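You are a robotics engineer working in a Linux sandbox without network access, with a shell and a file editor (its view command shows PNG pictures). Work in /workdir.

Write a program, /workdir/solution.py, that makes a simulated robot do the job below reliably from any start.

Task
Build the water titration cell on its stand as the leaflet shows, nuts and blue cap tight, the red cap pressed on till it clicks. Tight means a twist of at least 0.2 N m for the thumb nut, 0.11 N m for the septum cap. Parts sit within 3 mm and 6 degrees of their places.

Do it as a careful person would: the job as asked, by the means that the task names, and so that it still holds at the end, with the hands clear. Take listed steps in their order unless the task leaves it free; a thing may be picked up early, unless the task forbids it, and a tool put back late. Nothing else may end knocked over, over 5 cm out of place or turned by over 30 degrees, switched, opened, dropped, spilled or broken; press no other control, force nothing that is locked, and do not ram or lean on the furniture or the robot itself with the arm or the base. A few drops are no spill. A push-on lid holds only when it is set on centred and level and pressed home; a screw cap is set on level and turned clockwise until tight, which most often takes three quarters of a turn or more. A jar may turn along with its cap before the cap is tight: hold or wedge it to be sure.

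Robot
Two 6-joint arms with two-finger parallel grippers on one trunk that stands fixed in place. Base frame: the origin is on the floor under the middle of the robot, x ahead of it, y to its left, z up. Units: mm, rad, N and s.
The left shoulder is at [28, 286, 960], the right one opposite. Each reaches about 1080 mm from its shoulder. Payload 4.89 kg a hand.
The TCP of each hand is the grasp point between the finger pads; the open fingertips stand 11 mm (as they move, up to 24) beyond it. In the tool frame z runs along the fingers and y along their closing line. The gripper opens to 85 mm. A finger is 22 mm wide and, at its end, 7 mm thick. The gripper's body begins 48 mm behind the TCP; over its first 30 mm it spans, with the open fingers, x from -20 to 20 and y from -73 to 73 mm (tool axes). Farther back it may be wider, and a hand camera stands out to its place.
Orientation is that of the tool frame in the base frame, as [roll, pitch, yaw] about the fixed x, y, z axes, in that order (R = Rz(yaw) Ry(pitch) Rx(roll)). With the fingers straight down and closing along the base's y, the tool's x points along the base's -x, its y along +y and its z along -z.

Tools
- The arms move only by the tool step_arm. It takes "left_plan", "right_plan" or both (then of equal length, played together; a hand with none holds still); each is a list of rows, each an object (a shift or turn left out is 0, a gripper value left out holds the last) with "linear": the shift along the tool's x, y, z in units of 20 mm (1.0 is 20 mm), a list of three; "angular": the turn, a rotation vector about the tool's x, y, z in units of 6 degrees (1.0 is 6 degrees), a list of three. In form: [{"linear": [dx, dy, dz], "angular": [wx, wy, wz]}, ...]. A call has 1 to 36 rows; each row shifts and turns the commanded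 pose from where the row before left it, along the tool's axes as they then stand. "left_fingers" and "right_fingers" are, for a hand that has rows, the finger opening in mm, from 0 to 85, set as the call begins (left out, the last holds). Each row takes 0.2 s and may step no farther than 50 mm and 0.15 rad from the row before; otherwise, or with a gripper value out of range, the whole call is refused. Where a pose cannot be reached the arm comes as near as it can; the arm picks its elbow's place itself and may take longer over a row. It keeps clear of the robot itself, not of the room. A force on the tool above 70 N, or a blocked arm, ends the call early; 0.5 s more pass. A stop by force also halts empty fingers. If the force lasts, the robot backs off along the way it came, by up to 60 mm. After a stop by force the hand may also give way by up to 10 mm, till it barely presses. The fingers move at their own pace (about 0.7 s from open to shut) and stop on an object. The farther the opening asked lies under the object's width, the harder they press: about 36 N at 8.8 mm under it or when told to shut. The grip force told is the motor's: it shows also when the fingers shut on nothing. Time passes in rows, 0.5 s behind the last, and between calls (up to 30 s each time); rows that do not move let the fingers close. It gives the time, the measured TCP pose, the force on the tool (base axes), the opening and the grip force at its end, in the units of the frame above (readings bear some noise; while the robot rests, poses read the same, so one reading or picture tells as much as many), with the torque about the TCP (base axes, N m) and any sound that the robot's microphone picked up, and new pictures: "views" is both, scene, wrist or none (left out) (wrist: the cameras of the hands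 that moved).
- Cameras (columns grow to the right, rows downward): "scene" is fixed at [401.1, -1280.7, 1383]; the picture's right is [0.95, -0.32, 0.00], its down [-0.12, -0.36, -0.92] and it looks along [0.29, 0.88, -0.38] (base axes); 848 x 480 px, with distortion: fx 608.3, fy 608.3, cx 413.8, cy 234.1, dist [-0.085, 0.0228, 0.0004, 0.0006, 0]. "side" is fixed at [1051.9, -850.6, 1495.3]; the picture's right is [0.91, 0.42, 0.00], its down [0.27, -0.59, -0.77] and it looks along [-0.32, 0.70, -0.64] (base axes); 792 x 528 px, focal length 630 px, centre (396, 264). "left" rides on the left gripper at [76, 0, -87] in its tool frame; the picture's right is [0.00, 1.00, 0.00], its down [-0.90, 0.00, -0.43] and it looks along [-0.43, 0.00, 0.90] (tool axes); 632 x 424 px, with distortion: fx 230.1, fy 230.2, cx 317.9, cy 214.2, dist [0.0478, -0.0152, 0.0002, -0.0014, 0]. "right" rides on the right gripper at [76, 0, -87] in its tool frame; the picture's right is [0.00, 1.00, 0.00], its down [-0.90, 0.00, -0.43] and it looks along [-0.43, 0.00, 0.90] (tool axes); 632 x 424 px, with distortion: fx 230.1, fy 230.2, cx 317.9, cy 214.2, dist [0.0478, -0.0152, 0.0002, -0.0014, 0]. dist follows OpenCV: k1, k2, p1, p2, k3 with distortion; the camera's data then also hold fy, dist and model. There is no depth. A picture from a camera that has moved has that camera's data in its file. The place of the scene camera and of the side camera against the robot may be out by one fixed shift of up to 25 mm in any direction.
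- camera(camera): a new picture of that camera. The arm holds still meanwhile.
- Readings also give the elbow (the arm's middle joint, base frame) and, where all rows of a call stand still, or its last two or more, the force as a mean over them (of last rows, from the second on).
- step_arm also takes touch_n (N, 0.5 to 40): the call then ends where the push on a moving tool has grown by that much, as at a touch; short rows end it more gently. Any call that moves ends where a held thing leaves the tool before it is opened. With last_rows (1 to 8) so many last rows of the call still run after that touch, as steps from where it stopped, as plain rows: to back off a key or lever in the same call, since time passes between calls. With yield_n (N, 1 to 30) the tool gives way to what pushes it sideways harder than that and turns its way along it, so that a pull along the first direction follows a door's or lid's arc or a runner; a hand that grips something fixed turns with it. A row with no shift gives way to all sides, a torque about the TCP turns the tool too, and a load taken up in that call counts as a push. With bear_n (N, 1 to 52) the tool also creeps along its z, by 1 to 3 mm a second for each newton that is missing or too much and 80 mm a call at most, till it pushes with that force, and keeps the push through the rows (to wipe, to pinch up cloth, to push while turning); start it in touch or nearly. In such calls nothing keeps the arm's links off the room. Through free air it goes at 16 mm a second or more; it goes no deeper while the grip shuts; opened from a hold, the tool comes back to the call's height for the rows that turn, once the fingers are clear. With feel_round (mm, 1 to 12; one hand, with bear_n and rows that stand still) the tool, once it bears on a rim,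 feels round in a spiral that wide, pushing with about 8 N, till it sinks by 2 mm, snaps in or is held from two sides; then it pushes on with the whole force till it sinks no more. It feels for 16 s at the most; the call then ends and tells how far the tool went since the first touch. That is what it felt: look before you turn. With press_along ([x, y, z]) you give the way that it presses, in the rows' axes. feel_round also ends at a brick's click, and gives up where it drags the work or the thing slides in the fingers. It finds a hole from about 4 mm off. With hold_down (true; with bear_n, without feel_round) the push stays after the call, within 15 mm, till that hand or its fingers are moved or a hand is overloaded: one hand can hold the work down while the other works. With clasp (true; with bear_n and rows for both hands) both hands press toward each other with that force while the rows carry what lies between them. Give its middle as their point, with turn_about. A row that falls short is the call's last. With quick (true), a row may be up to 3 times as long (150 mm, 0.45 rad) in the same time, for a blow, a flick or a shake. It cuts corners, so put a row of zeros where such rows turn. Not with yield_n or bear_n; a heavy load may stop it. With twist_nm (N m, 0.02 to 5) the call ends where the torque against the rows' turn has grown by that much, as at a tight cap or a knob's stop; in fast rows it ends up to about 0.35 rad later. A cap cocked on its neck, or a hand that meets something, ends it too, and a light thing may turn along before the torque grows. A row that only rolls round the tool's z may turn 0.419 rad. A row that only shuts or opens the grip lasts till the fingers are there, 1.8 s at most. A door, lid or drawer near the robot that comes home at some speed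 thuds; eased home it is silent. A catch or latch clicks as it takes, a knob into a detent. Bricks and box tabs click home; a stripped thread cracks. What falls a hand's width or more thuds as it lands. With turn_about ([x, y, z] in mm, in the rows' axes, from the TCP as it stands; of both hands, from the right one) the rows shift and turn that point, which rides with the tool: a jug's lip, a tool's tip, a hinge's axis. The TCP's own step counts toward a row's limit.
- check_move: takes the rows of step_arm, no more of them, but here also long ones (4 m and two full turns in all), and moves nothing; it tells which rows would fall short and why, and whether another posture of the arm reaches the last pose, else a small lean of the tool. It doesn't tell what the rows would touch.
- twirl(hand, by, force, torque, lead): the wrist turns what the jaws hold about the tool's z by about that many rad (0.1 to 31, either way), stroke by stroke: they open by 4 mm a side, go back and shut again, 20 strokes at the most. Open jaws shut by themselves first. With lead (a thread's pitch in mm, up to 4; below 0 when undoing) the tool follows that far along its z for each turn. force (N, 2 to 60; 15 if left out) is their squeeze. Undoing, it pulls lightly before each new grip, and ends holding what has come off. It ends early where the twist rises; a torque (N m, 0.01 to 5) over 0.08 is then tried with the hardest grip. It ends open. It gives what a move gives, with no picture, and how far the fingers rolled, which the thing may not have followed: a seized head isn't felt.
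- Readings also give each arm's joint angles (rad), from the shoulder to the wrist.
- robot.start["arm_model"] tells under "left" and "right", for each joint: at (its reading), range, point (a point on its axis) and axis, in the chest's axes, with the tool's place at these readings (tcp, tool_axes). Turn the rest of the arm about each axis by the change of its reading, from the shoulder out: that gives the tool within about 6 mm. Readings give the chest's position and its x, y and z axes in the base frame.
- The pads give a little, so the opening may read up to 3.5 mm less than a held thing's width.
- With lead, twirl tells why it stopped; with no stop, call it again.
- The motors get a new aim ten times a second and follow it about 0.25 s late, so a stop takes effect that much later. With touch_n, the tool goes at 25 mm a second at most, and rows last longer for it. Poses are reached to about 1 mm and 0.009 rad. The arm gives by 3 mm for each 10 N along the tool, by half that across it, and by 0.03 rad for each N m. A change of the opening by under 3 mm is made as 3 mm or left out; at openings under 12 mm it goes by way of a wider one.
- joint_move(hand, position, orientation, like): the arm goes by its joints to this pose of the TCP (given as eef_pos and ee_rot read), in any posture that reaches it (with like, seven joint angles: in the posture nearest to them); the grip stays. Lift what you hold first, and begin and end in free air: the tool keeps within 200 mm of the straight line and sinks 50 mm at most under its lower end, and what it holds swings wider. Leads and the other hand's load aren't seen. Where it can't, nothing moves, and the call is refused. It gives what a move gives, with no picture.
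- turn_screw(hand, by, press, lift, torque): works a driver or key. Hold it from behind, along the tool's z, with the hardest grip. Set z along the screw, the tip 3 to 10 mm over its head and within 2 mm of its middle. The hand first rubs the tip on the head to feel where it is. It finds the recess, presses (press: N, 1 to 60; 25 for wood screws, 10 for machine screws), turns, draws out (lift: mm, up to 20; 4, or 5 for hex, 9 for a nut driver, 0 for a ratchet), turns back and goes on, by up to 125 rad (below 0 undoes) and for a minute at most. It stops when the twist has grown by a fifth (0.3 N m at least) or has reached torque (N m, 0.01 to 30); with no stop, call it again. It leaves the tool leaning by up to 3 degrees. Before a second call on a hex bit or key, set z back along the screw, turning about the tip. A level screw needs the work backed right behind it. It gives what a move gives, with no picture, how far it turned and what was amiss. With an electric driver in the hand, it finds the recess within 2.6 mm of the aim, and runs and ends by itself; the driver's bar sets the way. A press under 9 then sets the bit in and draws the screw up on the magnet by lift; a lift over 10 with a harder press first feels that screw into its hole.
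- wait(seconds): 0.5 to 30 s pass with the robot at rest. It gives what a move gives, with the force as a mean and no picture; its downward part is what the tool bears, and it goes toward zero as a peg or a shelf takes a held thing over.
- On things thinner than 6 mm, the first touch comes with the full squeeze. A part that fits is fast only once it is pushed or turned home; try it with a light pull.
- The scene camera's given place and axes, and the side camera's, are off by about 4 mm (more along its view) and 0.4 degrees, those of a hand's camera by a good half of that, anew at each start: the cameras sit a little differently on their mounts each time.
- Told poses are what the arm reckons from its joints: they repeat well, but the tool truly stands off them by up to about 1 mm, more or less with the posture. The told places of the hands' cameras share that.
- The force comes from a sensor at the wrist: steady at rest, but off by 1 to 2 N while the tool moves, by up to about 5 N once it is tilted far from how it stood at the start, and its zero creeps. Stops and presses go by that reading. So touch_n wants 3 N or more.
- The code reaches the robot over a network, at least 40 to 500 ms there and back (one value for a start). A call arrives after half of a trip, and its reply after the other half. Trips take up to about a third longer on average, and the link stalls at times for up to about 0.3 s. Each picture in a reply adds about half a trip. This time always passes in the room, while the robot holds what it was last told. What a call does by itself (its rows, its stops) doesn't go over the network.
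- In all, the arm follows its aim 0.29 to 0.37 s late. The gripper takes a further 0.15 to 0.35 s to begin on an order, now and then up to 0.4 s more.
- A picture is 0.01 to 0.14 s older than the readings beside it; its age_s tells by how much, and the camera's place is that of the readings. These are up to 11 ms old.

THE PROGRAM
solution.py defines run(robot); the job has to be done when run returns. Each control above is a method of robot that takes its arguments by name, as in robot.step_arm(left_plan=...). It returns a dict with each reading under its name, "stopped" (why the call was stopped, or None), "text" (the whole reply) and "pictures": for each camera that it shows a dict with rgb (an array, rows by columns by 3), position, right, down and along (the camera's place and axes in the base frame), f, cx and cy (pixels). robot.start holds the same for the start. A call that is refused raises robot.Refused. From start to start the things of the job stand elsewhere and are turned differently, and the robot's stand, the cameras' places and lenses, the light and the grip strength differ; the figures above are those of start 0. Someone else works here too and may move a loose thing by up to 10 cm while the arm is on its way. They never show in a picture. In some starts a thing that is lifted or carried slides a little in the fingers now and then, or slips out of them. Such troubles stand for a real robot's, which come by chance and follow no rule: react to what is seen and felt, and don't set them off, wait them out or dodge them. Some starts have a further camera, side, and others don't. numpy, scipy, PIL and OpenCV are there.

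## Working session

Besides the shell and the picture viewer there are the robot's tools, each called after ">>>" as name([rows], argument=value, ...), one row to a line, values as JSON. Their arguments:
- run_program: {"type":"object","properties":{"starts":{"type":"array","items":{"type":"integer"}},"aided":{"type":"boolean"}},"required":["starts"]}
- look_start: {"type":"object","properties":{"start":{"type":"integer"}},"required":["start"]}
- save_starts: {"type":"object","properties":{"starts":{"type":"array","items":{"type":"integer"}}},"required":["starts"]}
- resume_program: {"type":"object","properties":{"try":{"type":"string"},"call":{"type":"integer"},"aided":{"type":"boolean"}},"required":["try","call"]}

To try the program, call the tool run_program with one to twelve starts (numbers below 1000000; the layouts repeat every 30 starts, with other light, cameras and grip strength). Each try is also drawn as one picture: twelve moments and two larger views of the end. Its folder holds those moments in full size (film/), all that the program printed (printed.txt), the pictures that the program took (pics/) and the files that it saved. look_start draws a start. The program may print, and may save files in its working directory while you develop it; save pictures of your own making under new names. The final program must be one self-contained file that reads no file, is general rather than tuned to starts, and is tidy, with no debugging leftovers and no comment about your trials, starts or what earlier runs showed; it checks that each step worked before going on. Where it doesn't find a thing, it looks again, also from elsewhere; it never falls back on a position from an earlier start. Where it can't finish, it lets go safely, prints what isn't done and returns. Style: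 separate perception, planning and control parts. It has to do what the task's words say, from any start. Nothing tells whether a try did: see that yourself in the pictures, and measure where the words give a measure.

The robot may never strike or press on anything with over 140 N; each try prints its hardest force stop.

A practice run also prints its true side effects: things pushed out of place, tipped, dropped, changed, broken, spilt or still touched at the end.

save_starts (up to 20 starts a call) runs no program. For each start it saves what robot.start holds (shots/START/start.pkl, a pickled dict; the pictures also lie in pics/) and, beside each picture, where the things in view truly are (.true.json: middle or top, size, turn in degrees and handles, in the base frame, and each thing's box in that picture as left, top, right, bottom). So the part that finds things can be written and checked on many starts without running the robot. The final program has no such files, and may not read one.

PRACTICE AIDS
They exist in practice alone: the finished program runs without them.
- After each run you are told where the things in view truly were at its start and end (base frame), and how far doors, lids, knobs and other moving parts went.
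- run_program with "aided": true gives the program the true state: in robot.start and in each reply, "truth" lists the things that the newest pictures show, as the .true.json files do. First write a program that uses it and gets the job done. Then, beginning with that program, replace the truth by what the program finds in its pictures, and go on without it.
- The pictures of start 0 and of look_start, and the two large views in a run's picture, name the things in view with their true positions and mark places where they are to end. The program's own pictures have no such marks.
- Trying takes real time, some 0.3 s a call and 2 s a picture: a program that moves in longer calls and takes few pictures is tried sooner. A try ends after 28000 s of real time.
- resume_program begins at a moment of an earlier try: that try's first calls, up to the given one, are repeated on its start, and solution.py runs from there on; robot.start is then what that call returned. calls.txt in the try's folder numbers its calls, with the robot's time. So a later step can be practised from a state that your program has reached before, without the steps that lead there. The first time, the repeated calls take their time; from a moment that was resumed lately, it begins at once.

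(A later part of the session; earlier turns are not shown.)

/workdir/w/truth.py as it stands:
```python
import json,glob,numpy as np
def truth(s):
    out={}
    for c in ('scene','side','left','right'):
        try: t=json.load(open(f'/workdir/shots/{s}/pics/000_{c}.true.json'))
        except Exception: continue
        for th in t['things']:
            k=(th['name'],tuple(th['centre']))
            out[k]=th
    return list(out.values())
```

```bash
cd /workdir/w && cat src/20_view.py; cat off.py show.py t16.py
```

```text
# ======================================================================================================
# Perception
# ======================================================================================================

# Hue (degrees), its spread and the least chroma of each colour, against the bench as the neutral one.
HUES = {'red': (34, 11, 0.3), 'orange': (50, 10, 0.4), 'pink': (24, 14, 0.17), 'yellow': (75, 14, 0.28),
        'green': (163, 25, 0.2), 'blue': (-117, 18, 0.27), 'purple': (-51, 22, 0.14), 'tan': (58, 14, 0.2)}


def ramp(x, low, high):
    return np.clip((x - low) / (high - low), 0, 1)


def camera_pose(picture):
    axes = np.column_stack([picture[k] for k in ('right', 'down', 'along')])
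    return pose(picture['position'], Rotation.from_matrix(axes).as_matrix())


class Camera:
    """What is learned about a camera: the correction of its told pose, and the bench's colour in it."""

    def __init__(self):
        self.mount = np.eye(4)
        self.neutral = None


class View:
    """One picture, less the parts that the boxes in `masked` cover."""

    def __init__(self, picture, camera, masked=()):
        self.told = camera_pose(picture)
        self.camera = camera
        self.focal = np.array([picture['f'], picture.get('fy', picture['f'])])
        self.centre = np.array([picture['cx'], picture['cy']])
        self.dist = np.array(picture.get('dist', np.zeros(5)), float)
        raw = picture['rgb'].astype(np.float32)
        grain = 1.5 * np.median(np.abs(raw - cv2.blur(raw, (3, 3))))
        self.rgb = cv2.GaussianBlur(raw, (0, 0), 0.7 + 0.08 * min(grain, 6))
        self.floor = 1.5 + 0.25 * grain
        self.slant = slant_field(self.rgb, self.floor)
        self.free = self.uncovered(masked)
        if camera.neutral is None:
            camera.neutral = np.median(self.rgb[self.free > 0], axis=0)
        self.tints = {}

    def uncovered(self, boxes):
        free = np.zeros(self.rgb.shape[:2], np.uint8)
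        free[4:-4, 4:-4] = 1
        for corners in boxes:
            outline = cv2.convexHull(np.round(self.project(corners)).astype(np.int32))
            cv2.fillConvexPoly(free, outline, 0)
            cv2.polylines(free, [outline], True, 0, 3)
        return free

    def tint(self, colour):
        """How much each pixel has this colour (0 to 1). Black and white are judged against their surroundings."""
        if colour not in self.tints:
            r, g, b = np.log((self.rgb + 8) / (self.camera.neutral + 8)).transpose(2, 0, 1)
            hue = (r - g) / 2 ** 0.5 + 1j * (r + g - 2 * b) / 6 ** 0.5
            if colour in HUES:
                angle, spread, chroma = HUES[colour]
                off = np.angle(hue * np.exp(-1j * angle * DEG)) / (spread * DEG)
                tint = np.exp(-off ** 4) * ramp(np.abs(hue), 0.4 * chroma, chroma)
            else:
                light = self.rgb.mean(2)
                around = cv2.resize(cv2.medianBlur(light[::4, ::4].astype(np.uint8), 29), light.shape[::-1])
                contrast = np.log((light + 8) / (around + 8.0))
                low, high = {'black': (-0.1, -0.45), 'white': (0.1, 0.35), 'metal': (-0.5, -0.1)}[colour]
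                tint = ramp(contrast, low, high) * ramp(np.abs(hue), 0.3, 0.2)
            self.tints[colour] = tint.astype(np.float32)
        return self.tints[colour]

    @property
    def frame(self):
        return self.told @ self.camera.mount

    @property
    def eye(self):
        return self.frame[:3, 3]

    def project(self, points):
        frame = self.frame
        p = (points - frame[:3, 3]) @ frame[:3, :3]
        depth = np.maximum(p[..., 2], 1e-2)
        x, y = np.clip(p[..., 0] / depth, -4, 4), np.clip(p[..., 1] / depth, -4, 4)
        k1, k2, p1, p2, k3 = self.dist
        r2 = np.minimum(x * x + y * y, 3.0)
        gain = 1 + r2 * (k1 + r2 * (k2 + r2 * k3))
        return np.stack([x * gain + 2 * p1 * x * y + p2 * (r2 + 2 * x * x),
                         y * gain + p1 * (r2 + 2 * y * y) + 2 * p2 * x * y], -1) * self.focal + self.centre

    @staticmethod
    def read(image, pixels, how=cv2.INTER_LINEAR):
        grid = pixels.astype(np.float32).reshape(len(pixels), -1, 2)
        return cv2.remap(image, grid, None, how).reshape(pixels.shape[:-1] + image.shape[2:])

    def shows(self, pixels):
        return self.read(self.free, pixels, cv2.INTER_NEAREST) > 0

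    def edges(self, shape, T, others=(), spacing=3.0):
        """The edges of a shape at T that face this camera: their points and their normals in the picture."""
        eye = self.eye
        step = spacing * np.linalg.norm(eye - T[:3, 3]) / self.focal[0]
        points, tangents = shape.edges(apply(inverse(T), eye), step)
        points, tangents = apply(T, points), tangents @ T[:3, :3].T
        seen = self.unhidden(points, others) & (np.abs((unit(points - eye) * tangents).sum(1)) < 0.93)
        points, tangents = points[seen], tangents[seen]
        along = unit(self.project(points + 0.1 * tangents) - self.project(points))
        return points, np.column_stack([-along[:, 1], along[:, 0]])

    def unhidden(self, points, others):
        """Which points none of the `others` (shapes with poses) hides."""
        eye, seen = self.eye, np.ones(len(points), bool)
        sight = unit(points - eye)
        for shape, T in others:
            to_it = apply(T, shape.middle) - eye
            near = seen & (to_it @ to_it - (sight @ to_it) ** 2 < shape.extent ** 2)
            if near.any():
                back = inverse(T)
                seen[near] = ~shape.hides(apply(back, points[near]), apply(back, eye))
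        return seen

    def agreement(self, pixels, normals):
        """1 where the picture has an edge with this normal, 0 where it has none, -1 where one crosses."""
        slant = self.read(self.slant, pixels)
        nx, ny = normals[..., 0], normals[..., 1]
        return slant[..., 0] * (nx * nx - ny * ny) + slant[..., 1] * 2 * nx * ny

    def nearest_edges(self, pixels, normals, reach):
        """How far along each normal the likeliest edge lies (px), and how clear it is (0 to 1)."""
        steps = np.arange(-reach - 1, reach + 1.01, 0.5)
        line = pixels[:, None] + normals[:, None] * steps[:, None]
        colours = self.read(self.rgb, line, cv2.INTER_CUBIC)
        slope = np.linalg.norm(colours[:, 2:] - colours[:, :-2], axis=2)
        before, here, after, steps = slope[:, :-2], slope[:, 1:-1], slope[:, 2:], steps[2:-2]
        fits = np.maximum(self.agreement(line[:, 2:-2], normals[:, None]), 0) * self.shows(line[:, 2:-2])
        merit = (here > before) * (here >= after) * fits * np.sqrt(here) * np.exp(-(steps / reach) ** 2)
        best = np.arange(len(pixels)), merit.argmax(1)
        a, b, c = before[best], here[best], after[best]
        offset = steps[best[1]] + 0.25 * np.clip((a - c) / (a - 2 * b + c - 1e-6), -2, 2)
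        return offset, (merit[best] > 0) * fits[best] * np.minimum(b / (6 * self.floor), 1)


class HandView(View):
    """A picture from a hand's camera, less the parts that the hand covers."""

    def __init__(self, picture, camera, tool, opening):
        self.tool, self.opening = tool, opening
        self.boxes = apply(tool, hand_corners(opening)[:12])
        super().__init__(picture, camera, self.boxes)

    def with_fingers(self):
        """The same picture with the fingertips left in, and their frame."""
        view = copy.copy(self)
        view.free = self.uncovered(self.boxes[4:])
        return view, self.tool @ pose(axes=rot_x(np.pi / 2))


def slant_field(rgb, floor):
    """The direction of the colour gradient as a doubled angle, fading where it is weaker than `floor`."""
    gx, gy = (cv2.Sobel(rgb, cv2.CV_32F, *order, scale=0.125) for order in ((1, 0), (0, 1)))
    xx, yy, xy = (gx * gx).sum(2), (gy * gy).sum(2), (gx * gy).sum(2)
    return np.dstack([xx - yy, 2 * xy]) / (xx + yy + np.float32(3 * floor ** 2))[..., None]


def edge_match(shape, T, views, shifts=None, others=()):
    """Mean agreement of the pictures with a shape's edges, at T or at each of several shifts from it."""
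    moves = np.zeros((1, 3)) if shifts is None else shifts
    total, count = np.zeros(len(moves)), np.zeros(len(moves))
    for view in views:
        points, normals = view.edges(shape, T, others)
        if len(points):
            pixels = view.project(points + moves[:, None])
            shown = view.shows(pixels)
            total += (view.agreement(pixels, normals) * shown).sum(1)
            count += shown.sum(1)
    match = total / (count + 8)
    return match[0] if shifts is None else match


ON_BENCH = (5, 5, 0, 0, 0, 0)
FLAT = (5, 5, 0, 0, 0, 0.1)
FREE = (4, 4, 4, 0.1, 0.1, 0.1)
MOUNT_DOUBT = np.array([2.5, 2.5, 2.5, 0.005, 0.005, 0.005])


def twist(step):
    return pose(step[:3], Rotation.from_rotvec(step[3:]).as_matrix())


def untwist(T):
    return np.r_[T[:3, 3], Rotation.from_matrix(T[:3, :3]).as_rotvec()]


def edge_equations(view, shape, T, reach, others):
    """Each edge point, the gradient of its picture position along its normal, its offset and its weight."""
    points, normals = view.edges(shape, T, others)
    pixels = view.project(points)
    shown = view.shows(pixels) if len(points) else np.zeros(0, bool)
    if not shown.any():
        return None
    points, normals, pixels = points[shown], normals[shown], pixels[shown]
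    offset, weight = view.nearest_edges(pixels, normals, reach)
    gradient = ((view.project(points[:, None] + 0.1 * np.eye(3)) - pixels[:, None]) * normals[:, None]).sum(2) / 0.1
    return points, gradient, offset, weight


def fit(items, reaches=(5, 3, 2, 1.5), others=(), camera=None, axes=np.eye(3)):
    """Moves shapes till their edges lie on those in the pictures, and returns their poses.

    An item is a shape, a first pose, its views and the doubt about its shifts and turns along `axes` (0: fixed).
    If a camera is given, its mount is corrected along with them.
    """
    poses = [item[1] for item in items]
    doubt = np.concatenate([item[3] for item in items] + [MOUNT_DOUBT * bool(camera)]).astype(float)
    moved = np.zeros(len(doubt))
    for reach in reaches:
        rows, offsets, weights = [], [], []
        for k, (shape, _, views, _) in enumerate(items):
            middle = apply(poses[k], shape.middle)
            for view in views:
                found = edge_equations(view, shape, poses[k], reach, others)
                if found is None:
                    continue
                points, gradient, offset, weight = found
                block = np.zeros((len(points), len(doubt)))
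                block[:, 6 * k:6 * k + 6] = np.hstack([gradient @ axes, np.cross(points - middle, gradient) @ axes])
                if view.camera is camera:
                    own = view.frame[:3, :3]
                    block[:, -6:] = -np.hstack([gradient @ own, np.cross(points - view.eye, gradient) @ own])
                rows.append(block * doubt), offsets.append(offset), weights.append(weight)
        if not rows:
            break
        rows, offsets, weights = np.vstack(rows), np.concatenate(offsets), np.concatenate(weights)
        if camera:
            moved[-6:] = untwist(camera.mount) / MOUNT_DOUBT
        step = np.zeros(len(doubt))
        for _ in range(6):
            weighted = rows * (weights / (1 + ((offsets - rows @ step) / (0.3 * reach)) ** 2) ** 2)[:, None]
            step = np.linalg.solve(weighted.T @ rows + np.eye(len(doubt)), weighted.T @ offsets - moved)
        moved += step
        step = (step * doubt).reshape(-1, 6)
        for k, item in enumerate(items):
            spin = Rotation.from_rotvec(axes @ step[k, 3:]).as_matrix()
            poses[k] = shifted(turned(poses[k], spin, apply(poses[k], item[0].middle)), axes @ step[k, :3])
        if camera:
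            camera.mount = camera.mount @ twist(step[-1])
    return poses


def refine(shape, T, views, doubt, **options):
    return fit([(shape, T, views, doubt)], **options)[0]


def colour_match(shape, T, views, others=()):
    """How much of a shape's painted surface has its colour in the pictures."""
    total, count = 0.0, 0.0
    points = apply(T, shape.paint)
    for view in views:
        pixels = view.project(points)
        seen = view.shows(pixels) & view.unhidden(points, [(shape, T), *others])
        weight = 1 / np.linalg.norm(view.eye - T[:3, 3]) ** 2
        total += weight * view.read(view.tint(shape.colour), pixels)[seen].sum()
        count += weight * seen.sum()
    return total / count if count else 0.0


def likeness(shape, T, views, others=()):
    """How much the pictures look like this shape at T (0 to 1)."""
    match = edge_match(shape, T, views, others=others)
    return match * min(1.0, 0.1 + 1.5 * colour_match(shape, T, views, others)) if shape.colour else match


class Chart:
    """A level grid round a frame's origin, on which pictures are laid out as if seen from straight above."""

    def __init__(self, frame, low, high, cell):
        self.frame, self.low, self.cell = frame, low, cell
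        x, y = np.meshgrid(np.arange(low[0], high[0], cell), np.arange(low[1], high[1], cell))
        self.points = apply(frame, np.dstack([x, y, 0 * x]))
        self.points[..., 2] = BENCH

    def vacant(self, others):
        """0 under and close by the `others`, 1 elsewhere."""
        vacant = np.ones(self.points.shape[:2], np.uint8)
        for shape, T in others:
            cells = (apply(inverse(self.frame) @ T, shape.cloud)[:, :2] - self.low) / self.cell
            cv2.fillConvexPoly(vacant, cv2.convexHull(np.round(cells).astype(np.int32)), 0)
        return cv2.erode(vacant, None)

    def blobs(self, views, colour, height, radius):
        """How much of a disc round each grid point, `height` above the bench, has this colour."""
        total, count = 0, 0
        for view in views:
            pixels = view.project(self.points + UP * height)
            weight = view.shows(pixels) * np.float32(300 / np.linalg.norm(self.points - view.eye, axis=2)) ** 3
            total, count = total + view.read(view.tint(colour), pixels) * weight, count + weight
        mean = total / (count + 0.05)
        inside, around = (cv2.GaussianBlur(mean, (0, 0), k * radius / self.cell) for k in (0.5, 1.5))
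        return inside - 0.7 * around

    def outlines(self, views, points, tangents, yaws):
        """The best agreement of a level outline with the pictures at each grid point, and its yaw."""
        slant, count = 0, 0
        for view in views:
            pixels = view.project(self.points + UP * points[:, 2].mean())
            weight = cv2.erode(np.float32(view.shows(pixels)), None)
            weight *= np.float32(300 / np.linalg.norm(self.points - view.eye, axis=2)) ** 2
            slant = slant + slant_field(view.read(view.rgb, pixels), view.floor) * weight[..., None]
            count = count + weight
        slant = slant / (count[..., None] + 0.3 * np.median(count[count > 0]) if count.any() else 1)
        n = int(np.linalg.norm(points[:, :2], axis=1).max() / self.cell) + 2
        scores = []
        for yaw in yaws:
            axes = self.frame[:3, :3].T @ rot_z(yaw)
            (x, y, _), (tx, ty, _) = np.round(axes @ points.T / self.cell).astype(int) + n, axes @ tangents.T
            mask = np.zeros((2, 2 * n + 1, 2 * n + 1), np.float32)
            np.add.at(mask, (0, y, x), ty * ty - tx * tx)
            np.add.at(mask, (1, y, x), -2 * tx * ty)
            scores.append(sum(cv2.filter2D(slant[..., k], -1, mask[k] / len(x), borderType=cv2.BORDER_CONSTANT)
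                              for k in (0, 1)))
        return np.max(scores, 0), np.asarray(yaws)[np.argmax(scores, 0)]

    def peaks(self, score, count, least):
        """The grid indices of the highest peaks."""
        top = (score == maximum_filter(score, int(12 / self.cell) * 2 + 1)) & (score > max(least, 0.35 * score.max()))
        return [tuple(k) for k in np.argwhere(top)[np.argsort(-score[top])[:count]]]


def level_shifts(reach, step):
    line = np.arange(-reach, reach + step / 2, step)
    return np.array(list(itertools.product(line, line, [0.0])))


def best_of(shape, poses, views, shifts, others=()):
    """The best match among these poses, each tried at all the shifts."""
    matches = np.array([edge_match(shape, T, views, shifts, others) for T in poses])
    k, j = np.unravel_index(matches.argmax(), matches.shape)
    return matches[k, j], shifted(poses[k], shifts[j])
"""offline helper: loads the real source + saved views"""
import glob, pickle, os, sys, time
sys.path.insert(0, '/workdir/w')
src = ''.join(open(f).read() for f in sorted(glob.glob('/workdir/w/src/*.py')))
open('/tmp/all_src.py', 'w').write(src)
def log(*a): print(*a)
def trace(*a): pass
def keep(*a): pass
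exec(compile(src, '/tmp/all_src.py', 'exec'))
np.set_printoptions(precision=2, suppress=True, linewidth=200)
from truth import truth
def shots(run):
    out = []
    with open(f'/workdir/runs/{run}/views.pkl', 'rb') as f:
        while True:
            try: d = pickle.load(f)
            except EOFError: break
            d['picture']['rgb'] = cv2.imdecode(d['picture'].pop('png'), 1); out.append(d)
    return out
def view_of(d, cam=None):
    if cam is None: cam = Camera(); cam.mount = d['mount'].copy(); cam.neutral = d.get('neutral')
    v = HandView(d['picture'], cam, d['tool'], d['opening'])
    v.hand, v.raw = d['hand'], d['picture']['rgb']
    return v
SURVEYS = {int(p.split('start')[-1]): os.path.basename(p) for p in sorted(glob.glob('/workdir/runs/01[23]_start*'))}
def draw(view, items, scale=2, crop=None, colour=(0, 255, 0), others=()):
    im = cv2.resize(view.raw, None, fx=scale, fy=scale, interpolation=cv2.INTER_CUBIC)
    for shape, T in items:
        p, _ = view.edges(shape, T, others)
        if len(p):
            for u in view.project(p):
                cv2.circle(im, tuple(np.round(((u + 0.5) * scale - 0.5)).astype(int)), 0 if scale < 4 else 1, colour, -1)
    if crop is not None:
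        c = (view.project(crop[0]) + 0.5) * scale; r = crop[1] * scale
        im = cv2.getRectSubPix(im, (2 * r, 2 * r), (float(round(c[0])) - 0.5, float(round(c[1])) - 0.5))
    return im
def sheet(ims, cols, path):
    ims = list(ims); ims += [ims[0] * 0] * (-len(ims) % cols)
    cv2.imwrite(path, np.vstack([np.hstack(ims[i:i + cols]) for i in range(0, len(ims), cols)])[..., ::-1])
NAMES = {'titration cell': 'cell', 'cell stirrer': 'stirrer', 'seal ring': 'seal ring', 'cell cover': 'cover', 'septum': 'septum', 'electrode bush': 'bush', 'bored stopper': 'stopper',
         'indicator electrode': 'indicator', 'drain tube': 'drain', 'generator electrode': 'generator', 'drying tube': 'drying tube', 'thumb nut': 'nut', 'septum cap': 'blue cap',
         'drying tube cap': 'red cap', 'electrode holder': 'holder'}
def true_poses(s):
    out = []
    for t in truth(s % 30):
        k = NAMES.get(t['name'])
        if not k: continue
        sh = SHAPES[k]; R = rot_z(t['yaw'] * DEG)
        if k == 'stirrer': R = R @ rot_y(np.pi / 2)
        elif t['tilt'] > 170: R = R @ rot_y(np.pi)
        elif t['tilt'] > 60: R = R @ rot_y(t['tilt'] * DEG)
        c = np.array(t['centre'], float)
        if t['tilt'] < 10 and k != 'stirrer': c[2] = (744 if k in ('drain', 'indicator') else 764 if k == 'septum' else 740) + sh.height / 2
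        if k == 'stirrer': c[2] = 744.5
        out.append((k, pose(c - R @ sh.middle, R), t['tilt']))
    return out
ROUGH = pickle.load(open('/workdir/w/stand_rough.pkl', 'rb'))
"""show.py run:shot[,shot] ... [-r radius px] [-s scale] [-k kinds] [-p] : crops round the fingertips, with the scene's belief drawn"""
from off import *
import argparse
ap=argparse.ArgumentParser(); ap.add_argument('w',nargs='+'); ap.add_argument('-r',type=int,default=100); ap.add_argument('-s',type=int,default=3); ap.add_argument('-k',default=''); ap.add_argument('-p',action='store_true'); ap.add_argument('-c',type=int,default=3); ap.add_argument('-z',type=float,default=45); ap.add_argument('-f',action='store_true'); ap.add_argument('-g',type=float,default=1.0)
a=ap.parse_args(); ims=[]
for w in a.w:
    run,ns=w.split(':'); D={d['n']:d for d in shots(run)}
    for n in ns.split(','):
        d=D[int(n)] if int(n)>0 else D[max(D)+int(n)]; v=view_of(d); v.raw=(255*(v.raw/255.)**(1/a.g)).astype(np.uint8)
        TH=[(k,d['tool']@ih if ih is not None and not f else T) for k,T,f,ih in d['things']]
        items=[(SHAPES[k],T) for k,T in TH if not a.k or k in a.k.split(',')]
        crop=None if a.f else (apply(d['tool'],(0,0,a.z)),a.r)
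        if a.p: ims.append(draw(v,[],a.s,crop))
        if a.k!='none': ims.append(draw(v,items,a.s,crop,others=[(SHAPES[k],T) for k,T in TH]))
sheet(ims,min(a.c,len(ims)),'a.png')
from off import *
def scene_of(s):
    sc=Scene(); S=ROUGH[s].copy(); 
    if s!=25: S=pose((round((S[0,3]-20)/50)*50+20,round((S[1,3]-20)/50)*50+20,740),rot_z(-np.pi/2))
    else: S=pose((594,-495,740),rot_z(-135*DEG))
    sc.stand.pose=S; sc.leaflet.pose=S@pose((0,225,0),rot_x(64*DEG)); TP=true_poses(s)
    for t in [sc.holder]+sc.parts:
        for i,(k,T,tl) in enumerate(TP):
            if k==t.kind: t.pose=T; del TP[i]; break
    if sc.holder.pose is None:
        T=sc['indicator'].pose; sc.holder.pose=T@pose((-23,-24,-4))
    return sc
def tilts(tr): return '/'.join(f'{np.arcsin(-(T@tr.hold)[2,0])/DEG:.0f}' for T in (tr.source,tr.target))
if __name__=='__main__':
  for s in ([int(a) for a in sys.argv[1:]] or range(30)):
    sc=scene_of(s); line=f'{s}:'; t0=time.time(); HC={'left':0,'right':0}
    for i,st in enumerate(STEPS):
        p=sc.part_for(st)
        if p.pose is None: line+=' ?'
        else:
          for n in range(4):
            tr=plan_transfer(st.kind,pick_site(sc,p),seat_site(sc,st),HC,True)
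            if tr:
                T=tr.target@tr.hold; a=np.arcsin(-T[2,0])/DEG
                if abs(a)>20 or tr.cost>7: line+=f" {st.kind[:4]}:{tr.hand[0]}{a:.0f}"+(f'({tr.cost:.0f})' if tr.cost>7 else '')
                break
            tr=plan_staging(sc,p,HC)
            if not tr: line+=f' {st.kind[:4].upper()}:NONE'+('' if p.pose[2,2]>.9 else '*'); break
            line+=f' [{st.kind[:4]} {p.pose[2,2]:.0f}>{tr.target[2,2]:.0f} {tr.hand[0]}{tilts(tr)} ({tr.cost:.0f})]'; p.pose=tr.target
        p.pose=sc.stand.pose@st.place; p.fitted=True
    print(line,f'{time.time()-t0:.0f}s',flush=True)
```

```bash
cd /workdir/w && grep -n "shot" ../runs/018_start0/log.txt | sed -n '17,22p'; grep -n "PLAN cover" ../runs/01[5-8]_start*/log.txt | cut -c1-150; python3 show.py 018_start0:18 -p -r 110 -s 4 -k cover; ls ../runs/018_start0/film
```

```text
115:   shot 17
119:   shot 18
128:   shot 19
130:   shot 20
136:   shot 21
148:   shot 22
../runs/017_start0/log.txt:110:PLAN cover right 4.1 tilt 8 hold [-19.51  21.91  36.84] 40
../runs/017_start2/log.txt:112:PLAN cover left 2.6 tilt 0 hold [-20.5   20.5   35.07] 40
../runs/017_start25/log.txt:109:PLAN cover right 2.5 tilt 0 hold [-20.5   20.5   35.07] 40
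../runs/018_start0/log.txt:117:PLAN cover right 4.2 tilt 15 hold [-19.16  21.84  37.26] 40
../runs/018_start0/log.txt:132:PLAN cover right 4.9 tilt 15 hold [-19.16  21.84  37.26] 40
../runs/018_start0/log.txt:152:PLAN cover right 4.9 tilt 15 hold [-19.16  21.84  37.26] 40
../runs/018_start0/log.txt:174:PLAN cover right 4.9 tilt 15 hold [-19.16  21.84  37.26] 40
../runs/018_start13/log.txt:122:PLAN cover left 2.1 tilt 0 hold [-20.5   20.5   35.07] 40
../runs/018_start2/log.txt:112:PLAN cover left 2.6 tilt 0 hold [-20.5   20.5   35.07] 40
00_0s.png
01_22s.png
02_55s.png
03_69s.png
04_92s.png
05_109s.png
06_135s.png
07_162s.png
08_194s.png
09_220s.png
10_268s.png
11_318s.png
```

View /workdir/w/a.png

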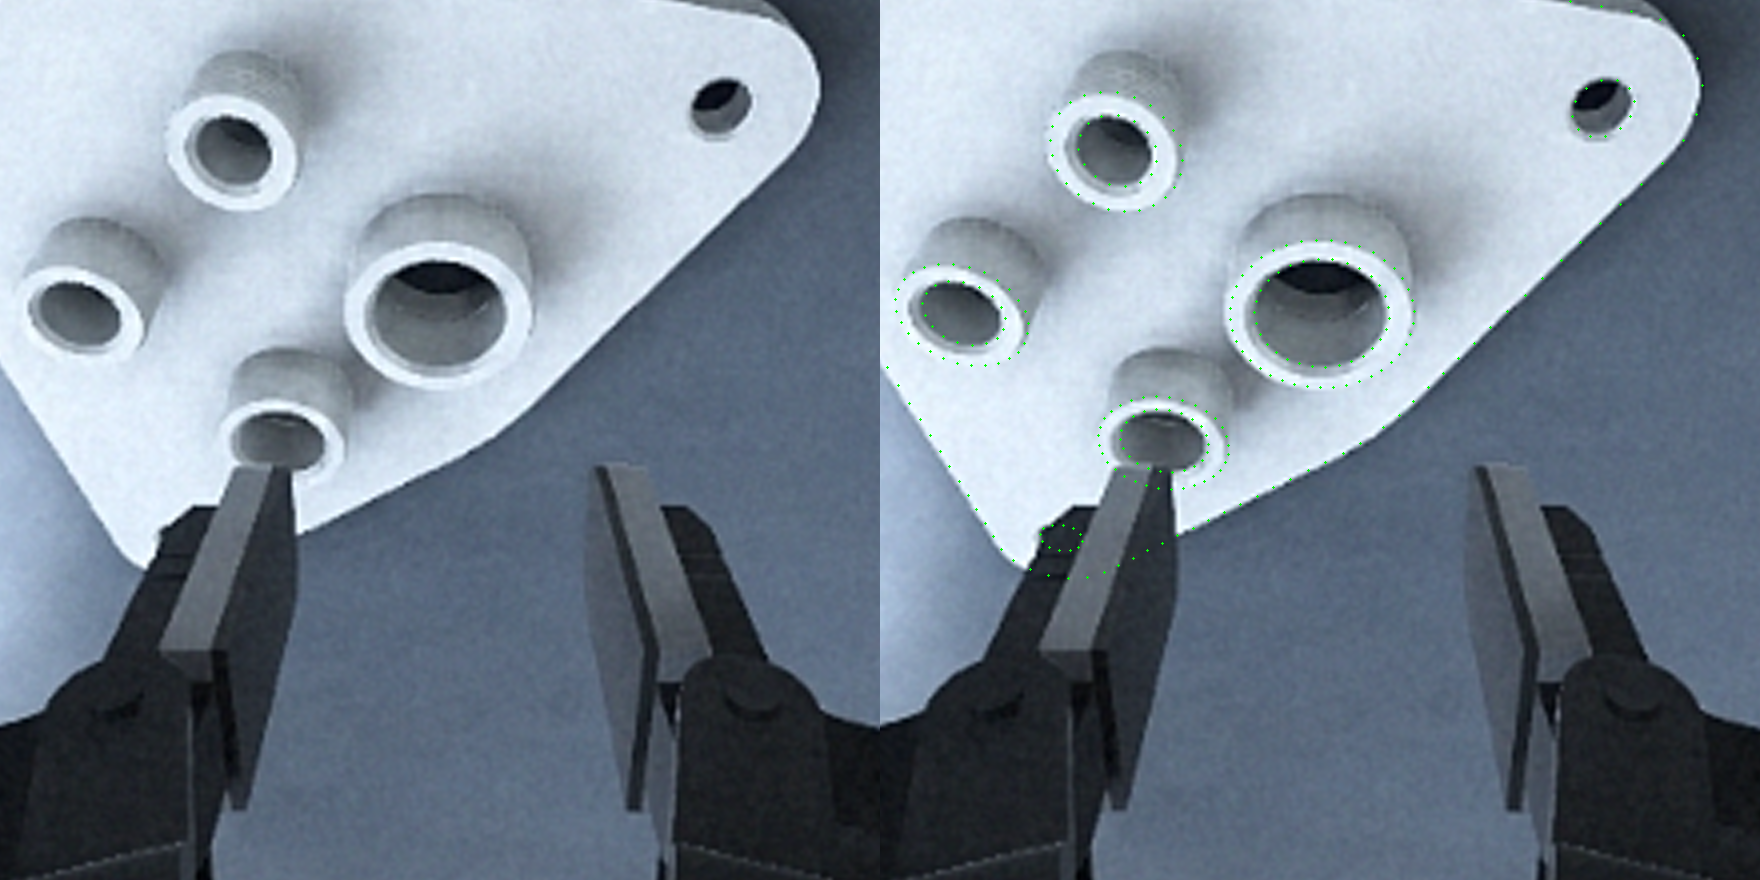

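```bash
cd /workdir && grep -v "^   shot" runs/017_start2/log.txt | grep -n "stroke" | cut -c1-200 | sed -n '20,27p;46,52p;56,70p'; grep -v "^   shot" runs/017_start2/log.txt | sed -n '/stroke 23/,/done4/p' | head -14 | cut -c1-330
```

```text
214:  stroke 19 left 4.2 Tz 0.04 [-1.5 -0.5  0.3]
218:  stroke 20 left 4.1 Tz 0.04 [-1.5  0.3  0.1]
222:  stroke 21 left 5.1 Tz 0.03 [-1.4 -0.2  0.3]
226:  stroke 22 left 4.7 Tz 0.02 [-1.3  0.   0.1]
230:  stroke 23 left 4.9 Tz 0.28 [-1.2  0.1  0.2]
234:  stroke 24 left 5.6 Tz -0.37 [0.3 0.3 0.2]
259:  stroke 0 left 8.3 Tz 0.04 [ 3.4 -1.8  3.4]
263:  stroke 1 left 6.3 Tz 0.04 [ 2.1 -1.8  4.9]
339:  stroke 20 left 3.5 Tz 0.03 [ 0.  -0.6 -1.3]
343:  stroke 21 left 4.1 Tz 0.04 [ 0.9 -0.1 -0.7]
347:  stroke 22 left 4.5 Tz 0.03 [-2.5  1.2 -0.7]
351:  stroke 23 left 5.0 Tz 0.04 [-0.5 -0.9 -1. ]
355:  stroke 24 left 5.4 Tz -0.4 [ 0.7  0.5 -0.8]
404:  stroke 0 left 7.6 Tz 0.05 [-0.3 -0.1  4.7]
408:  stroke 1 left 6.1 Tz 0.04 [-1.3 -1.2  2.4]
424:  stroke 5 left 0.4 Tz 0.02 [ 0.2 -0.5 -2.8]
428:  stroke 6 left 1.6 Tz 0.04 [ 0.7 -0.5  1.8]
432:  stroke 7 left 0.5 Tz 0.03 [ 0.8 -0.1 -1. ]
436:  stroke 8 left -0.0 Tz 0.02 [ 0.4  0.2 -3.1]
440:  stroke 9 left 0.2 Tz 0.02 [ 0.2 -0.8 -3.3]
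444:  stroke 10 left 0.6 Tz 0.03 [-1.8  2.3  0. ]
448:  stroke 11 left 0.3 Tz -0.17 [-0.1  0.3 -0.8]
  stroke 23 left 4.9 Tz 0.28 [-1.2  0.1  0.2]
   #174 435s l [851.1  41.6 891.9] off [ 2.5 -2.2  5.4] F [-1.  -0.5  0.3] T [ 0.08 -0.13  0.02] w 33.1 0.1 {'fingers': 32.5}  
   #175 437s l [850.6  42.5 892.1] off [ 2.  -1.3  5.6] F [-2.7  1.9  0.7] T [ 0.19 -0.12  0.05] w 24.2 43.7 {'fingers': 0.0}  
   #176 438s l [850.9  42.7 892.1] off [ 2.4 -0.5  5.9] F [0.3 0.3 0.2] T [ 0.1  -0.08 -0.37] w 24.2 43.8 {'twist_nm': 0.32} stopped in row 3 (left hand): the torque grew by the amount asked; the commanded pose is now the measured one 
  stroke 24 left 5.6 Tz -0.37 [0.3 0.3 0.2]
stopped in row 3 (left hand): the torque grew by the amount asked; the commanded pose is now the measured one -3.8388172273765253
   #177 440s l [850.9  42.6 892.1] off [ 0.  -0.1  0. ] F [-0.3 -0.1  0.1] T [ 0.07 -0.08  0.01] w 30.0 0.1 {'fingers': 30.2}  
   #178 441s l [851.1  42.7 937.2] off [0.2 0.  0.1] F [-0.7 -0.3 -0.1] T [ 0.04 -0.1   0.  ] w 30.0 0.0   
   #179 443s l [850.9  42.7 936.9] off [ 0.   0.  -0.2] F [-0.5 -0.4 -0.1] T [ 0.04 -0.08 -0.01] w 49.9 0.0 {'fingers': 50.0}  
== checkpoint done4 call 180 cpu 16
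  stroke 23 left 5.0 Tz 0.04 [-0.5 -0.9 -1. ]
   #264 690s r [ 849.9 -102.3  891.8] off [-0.9 -0.1  5.4] F [ 0.4 -0.3 -0.6] T [0.02 0.05 0.01] w 33.1 0.2 {'fingers': 32.5}  
   #265 693s r [ 850.  -102.4  891.9] off [-0.8 -0.2  5.5] F [ 0.8 -0.3 -0.6] T [-0.02  0.05  0.02] w 24.2 43.9 {'fingers': 0.0}  
   #266 694s r [ 850.  -102.3  891.8] off [-0.4 -0.4  5.7] F [ 0.7  0.5 -0.8] T [-0.03  0.09 -0.4 ] w 24.2 43.6 {'twist_nm': 0.32} stopped in row 6 (right hand): the torque grew by the amount asked; the commanded pose is now the measured one 
```

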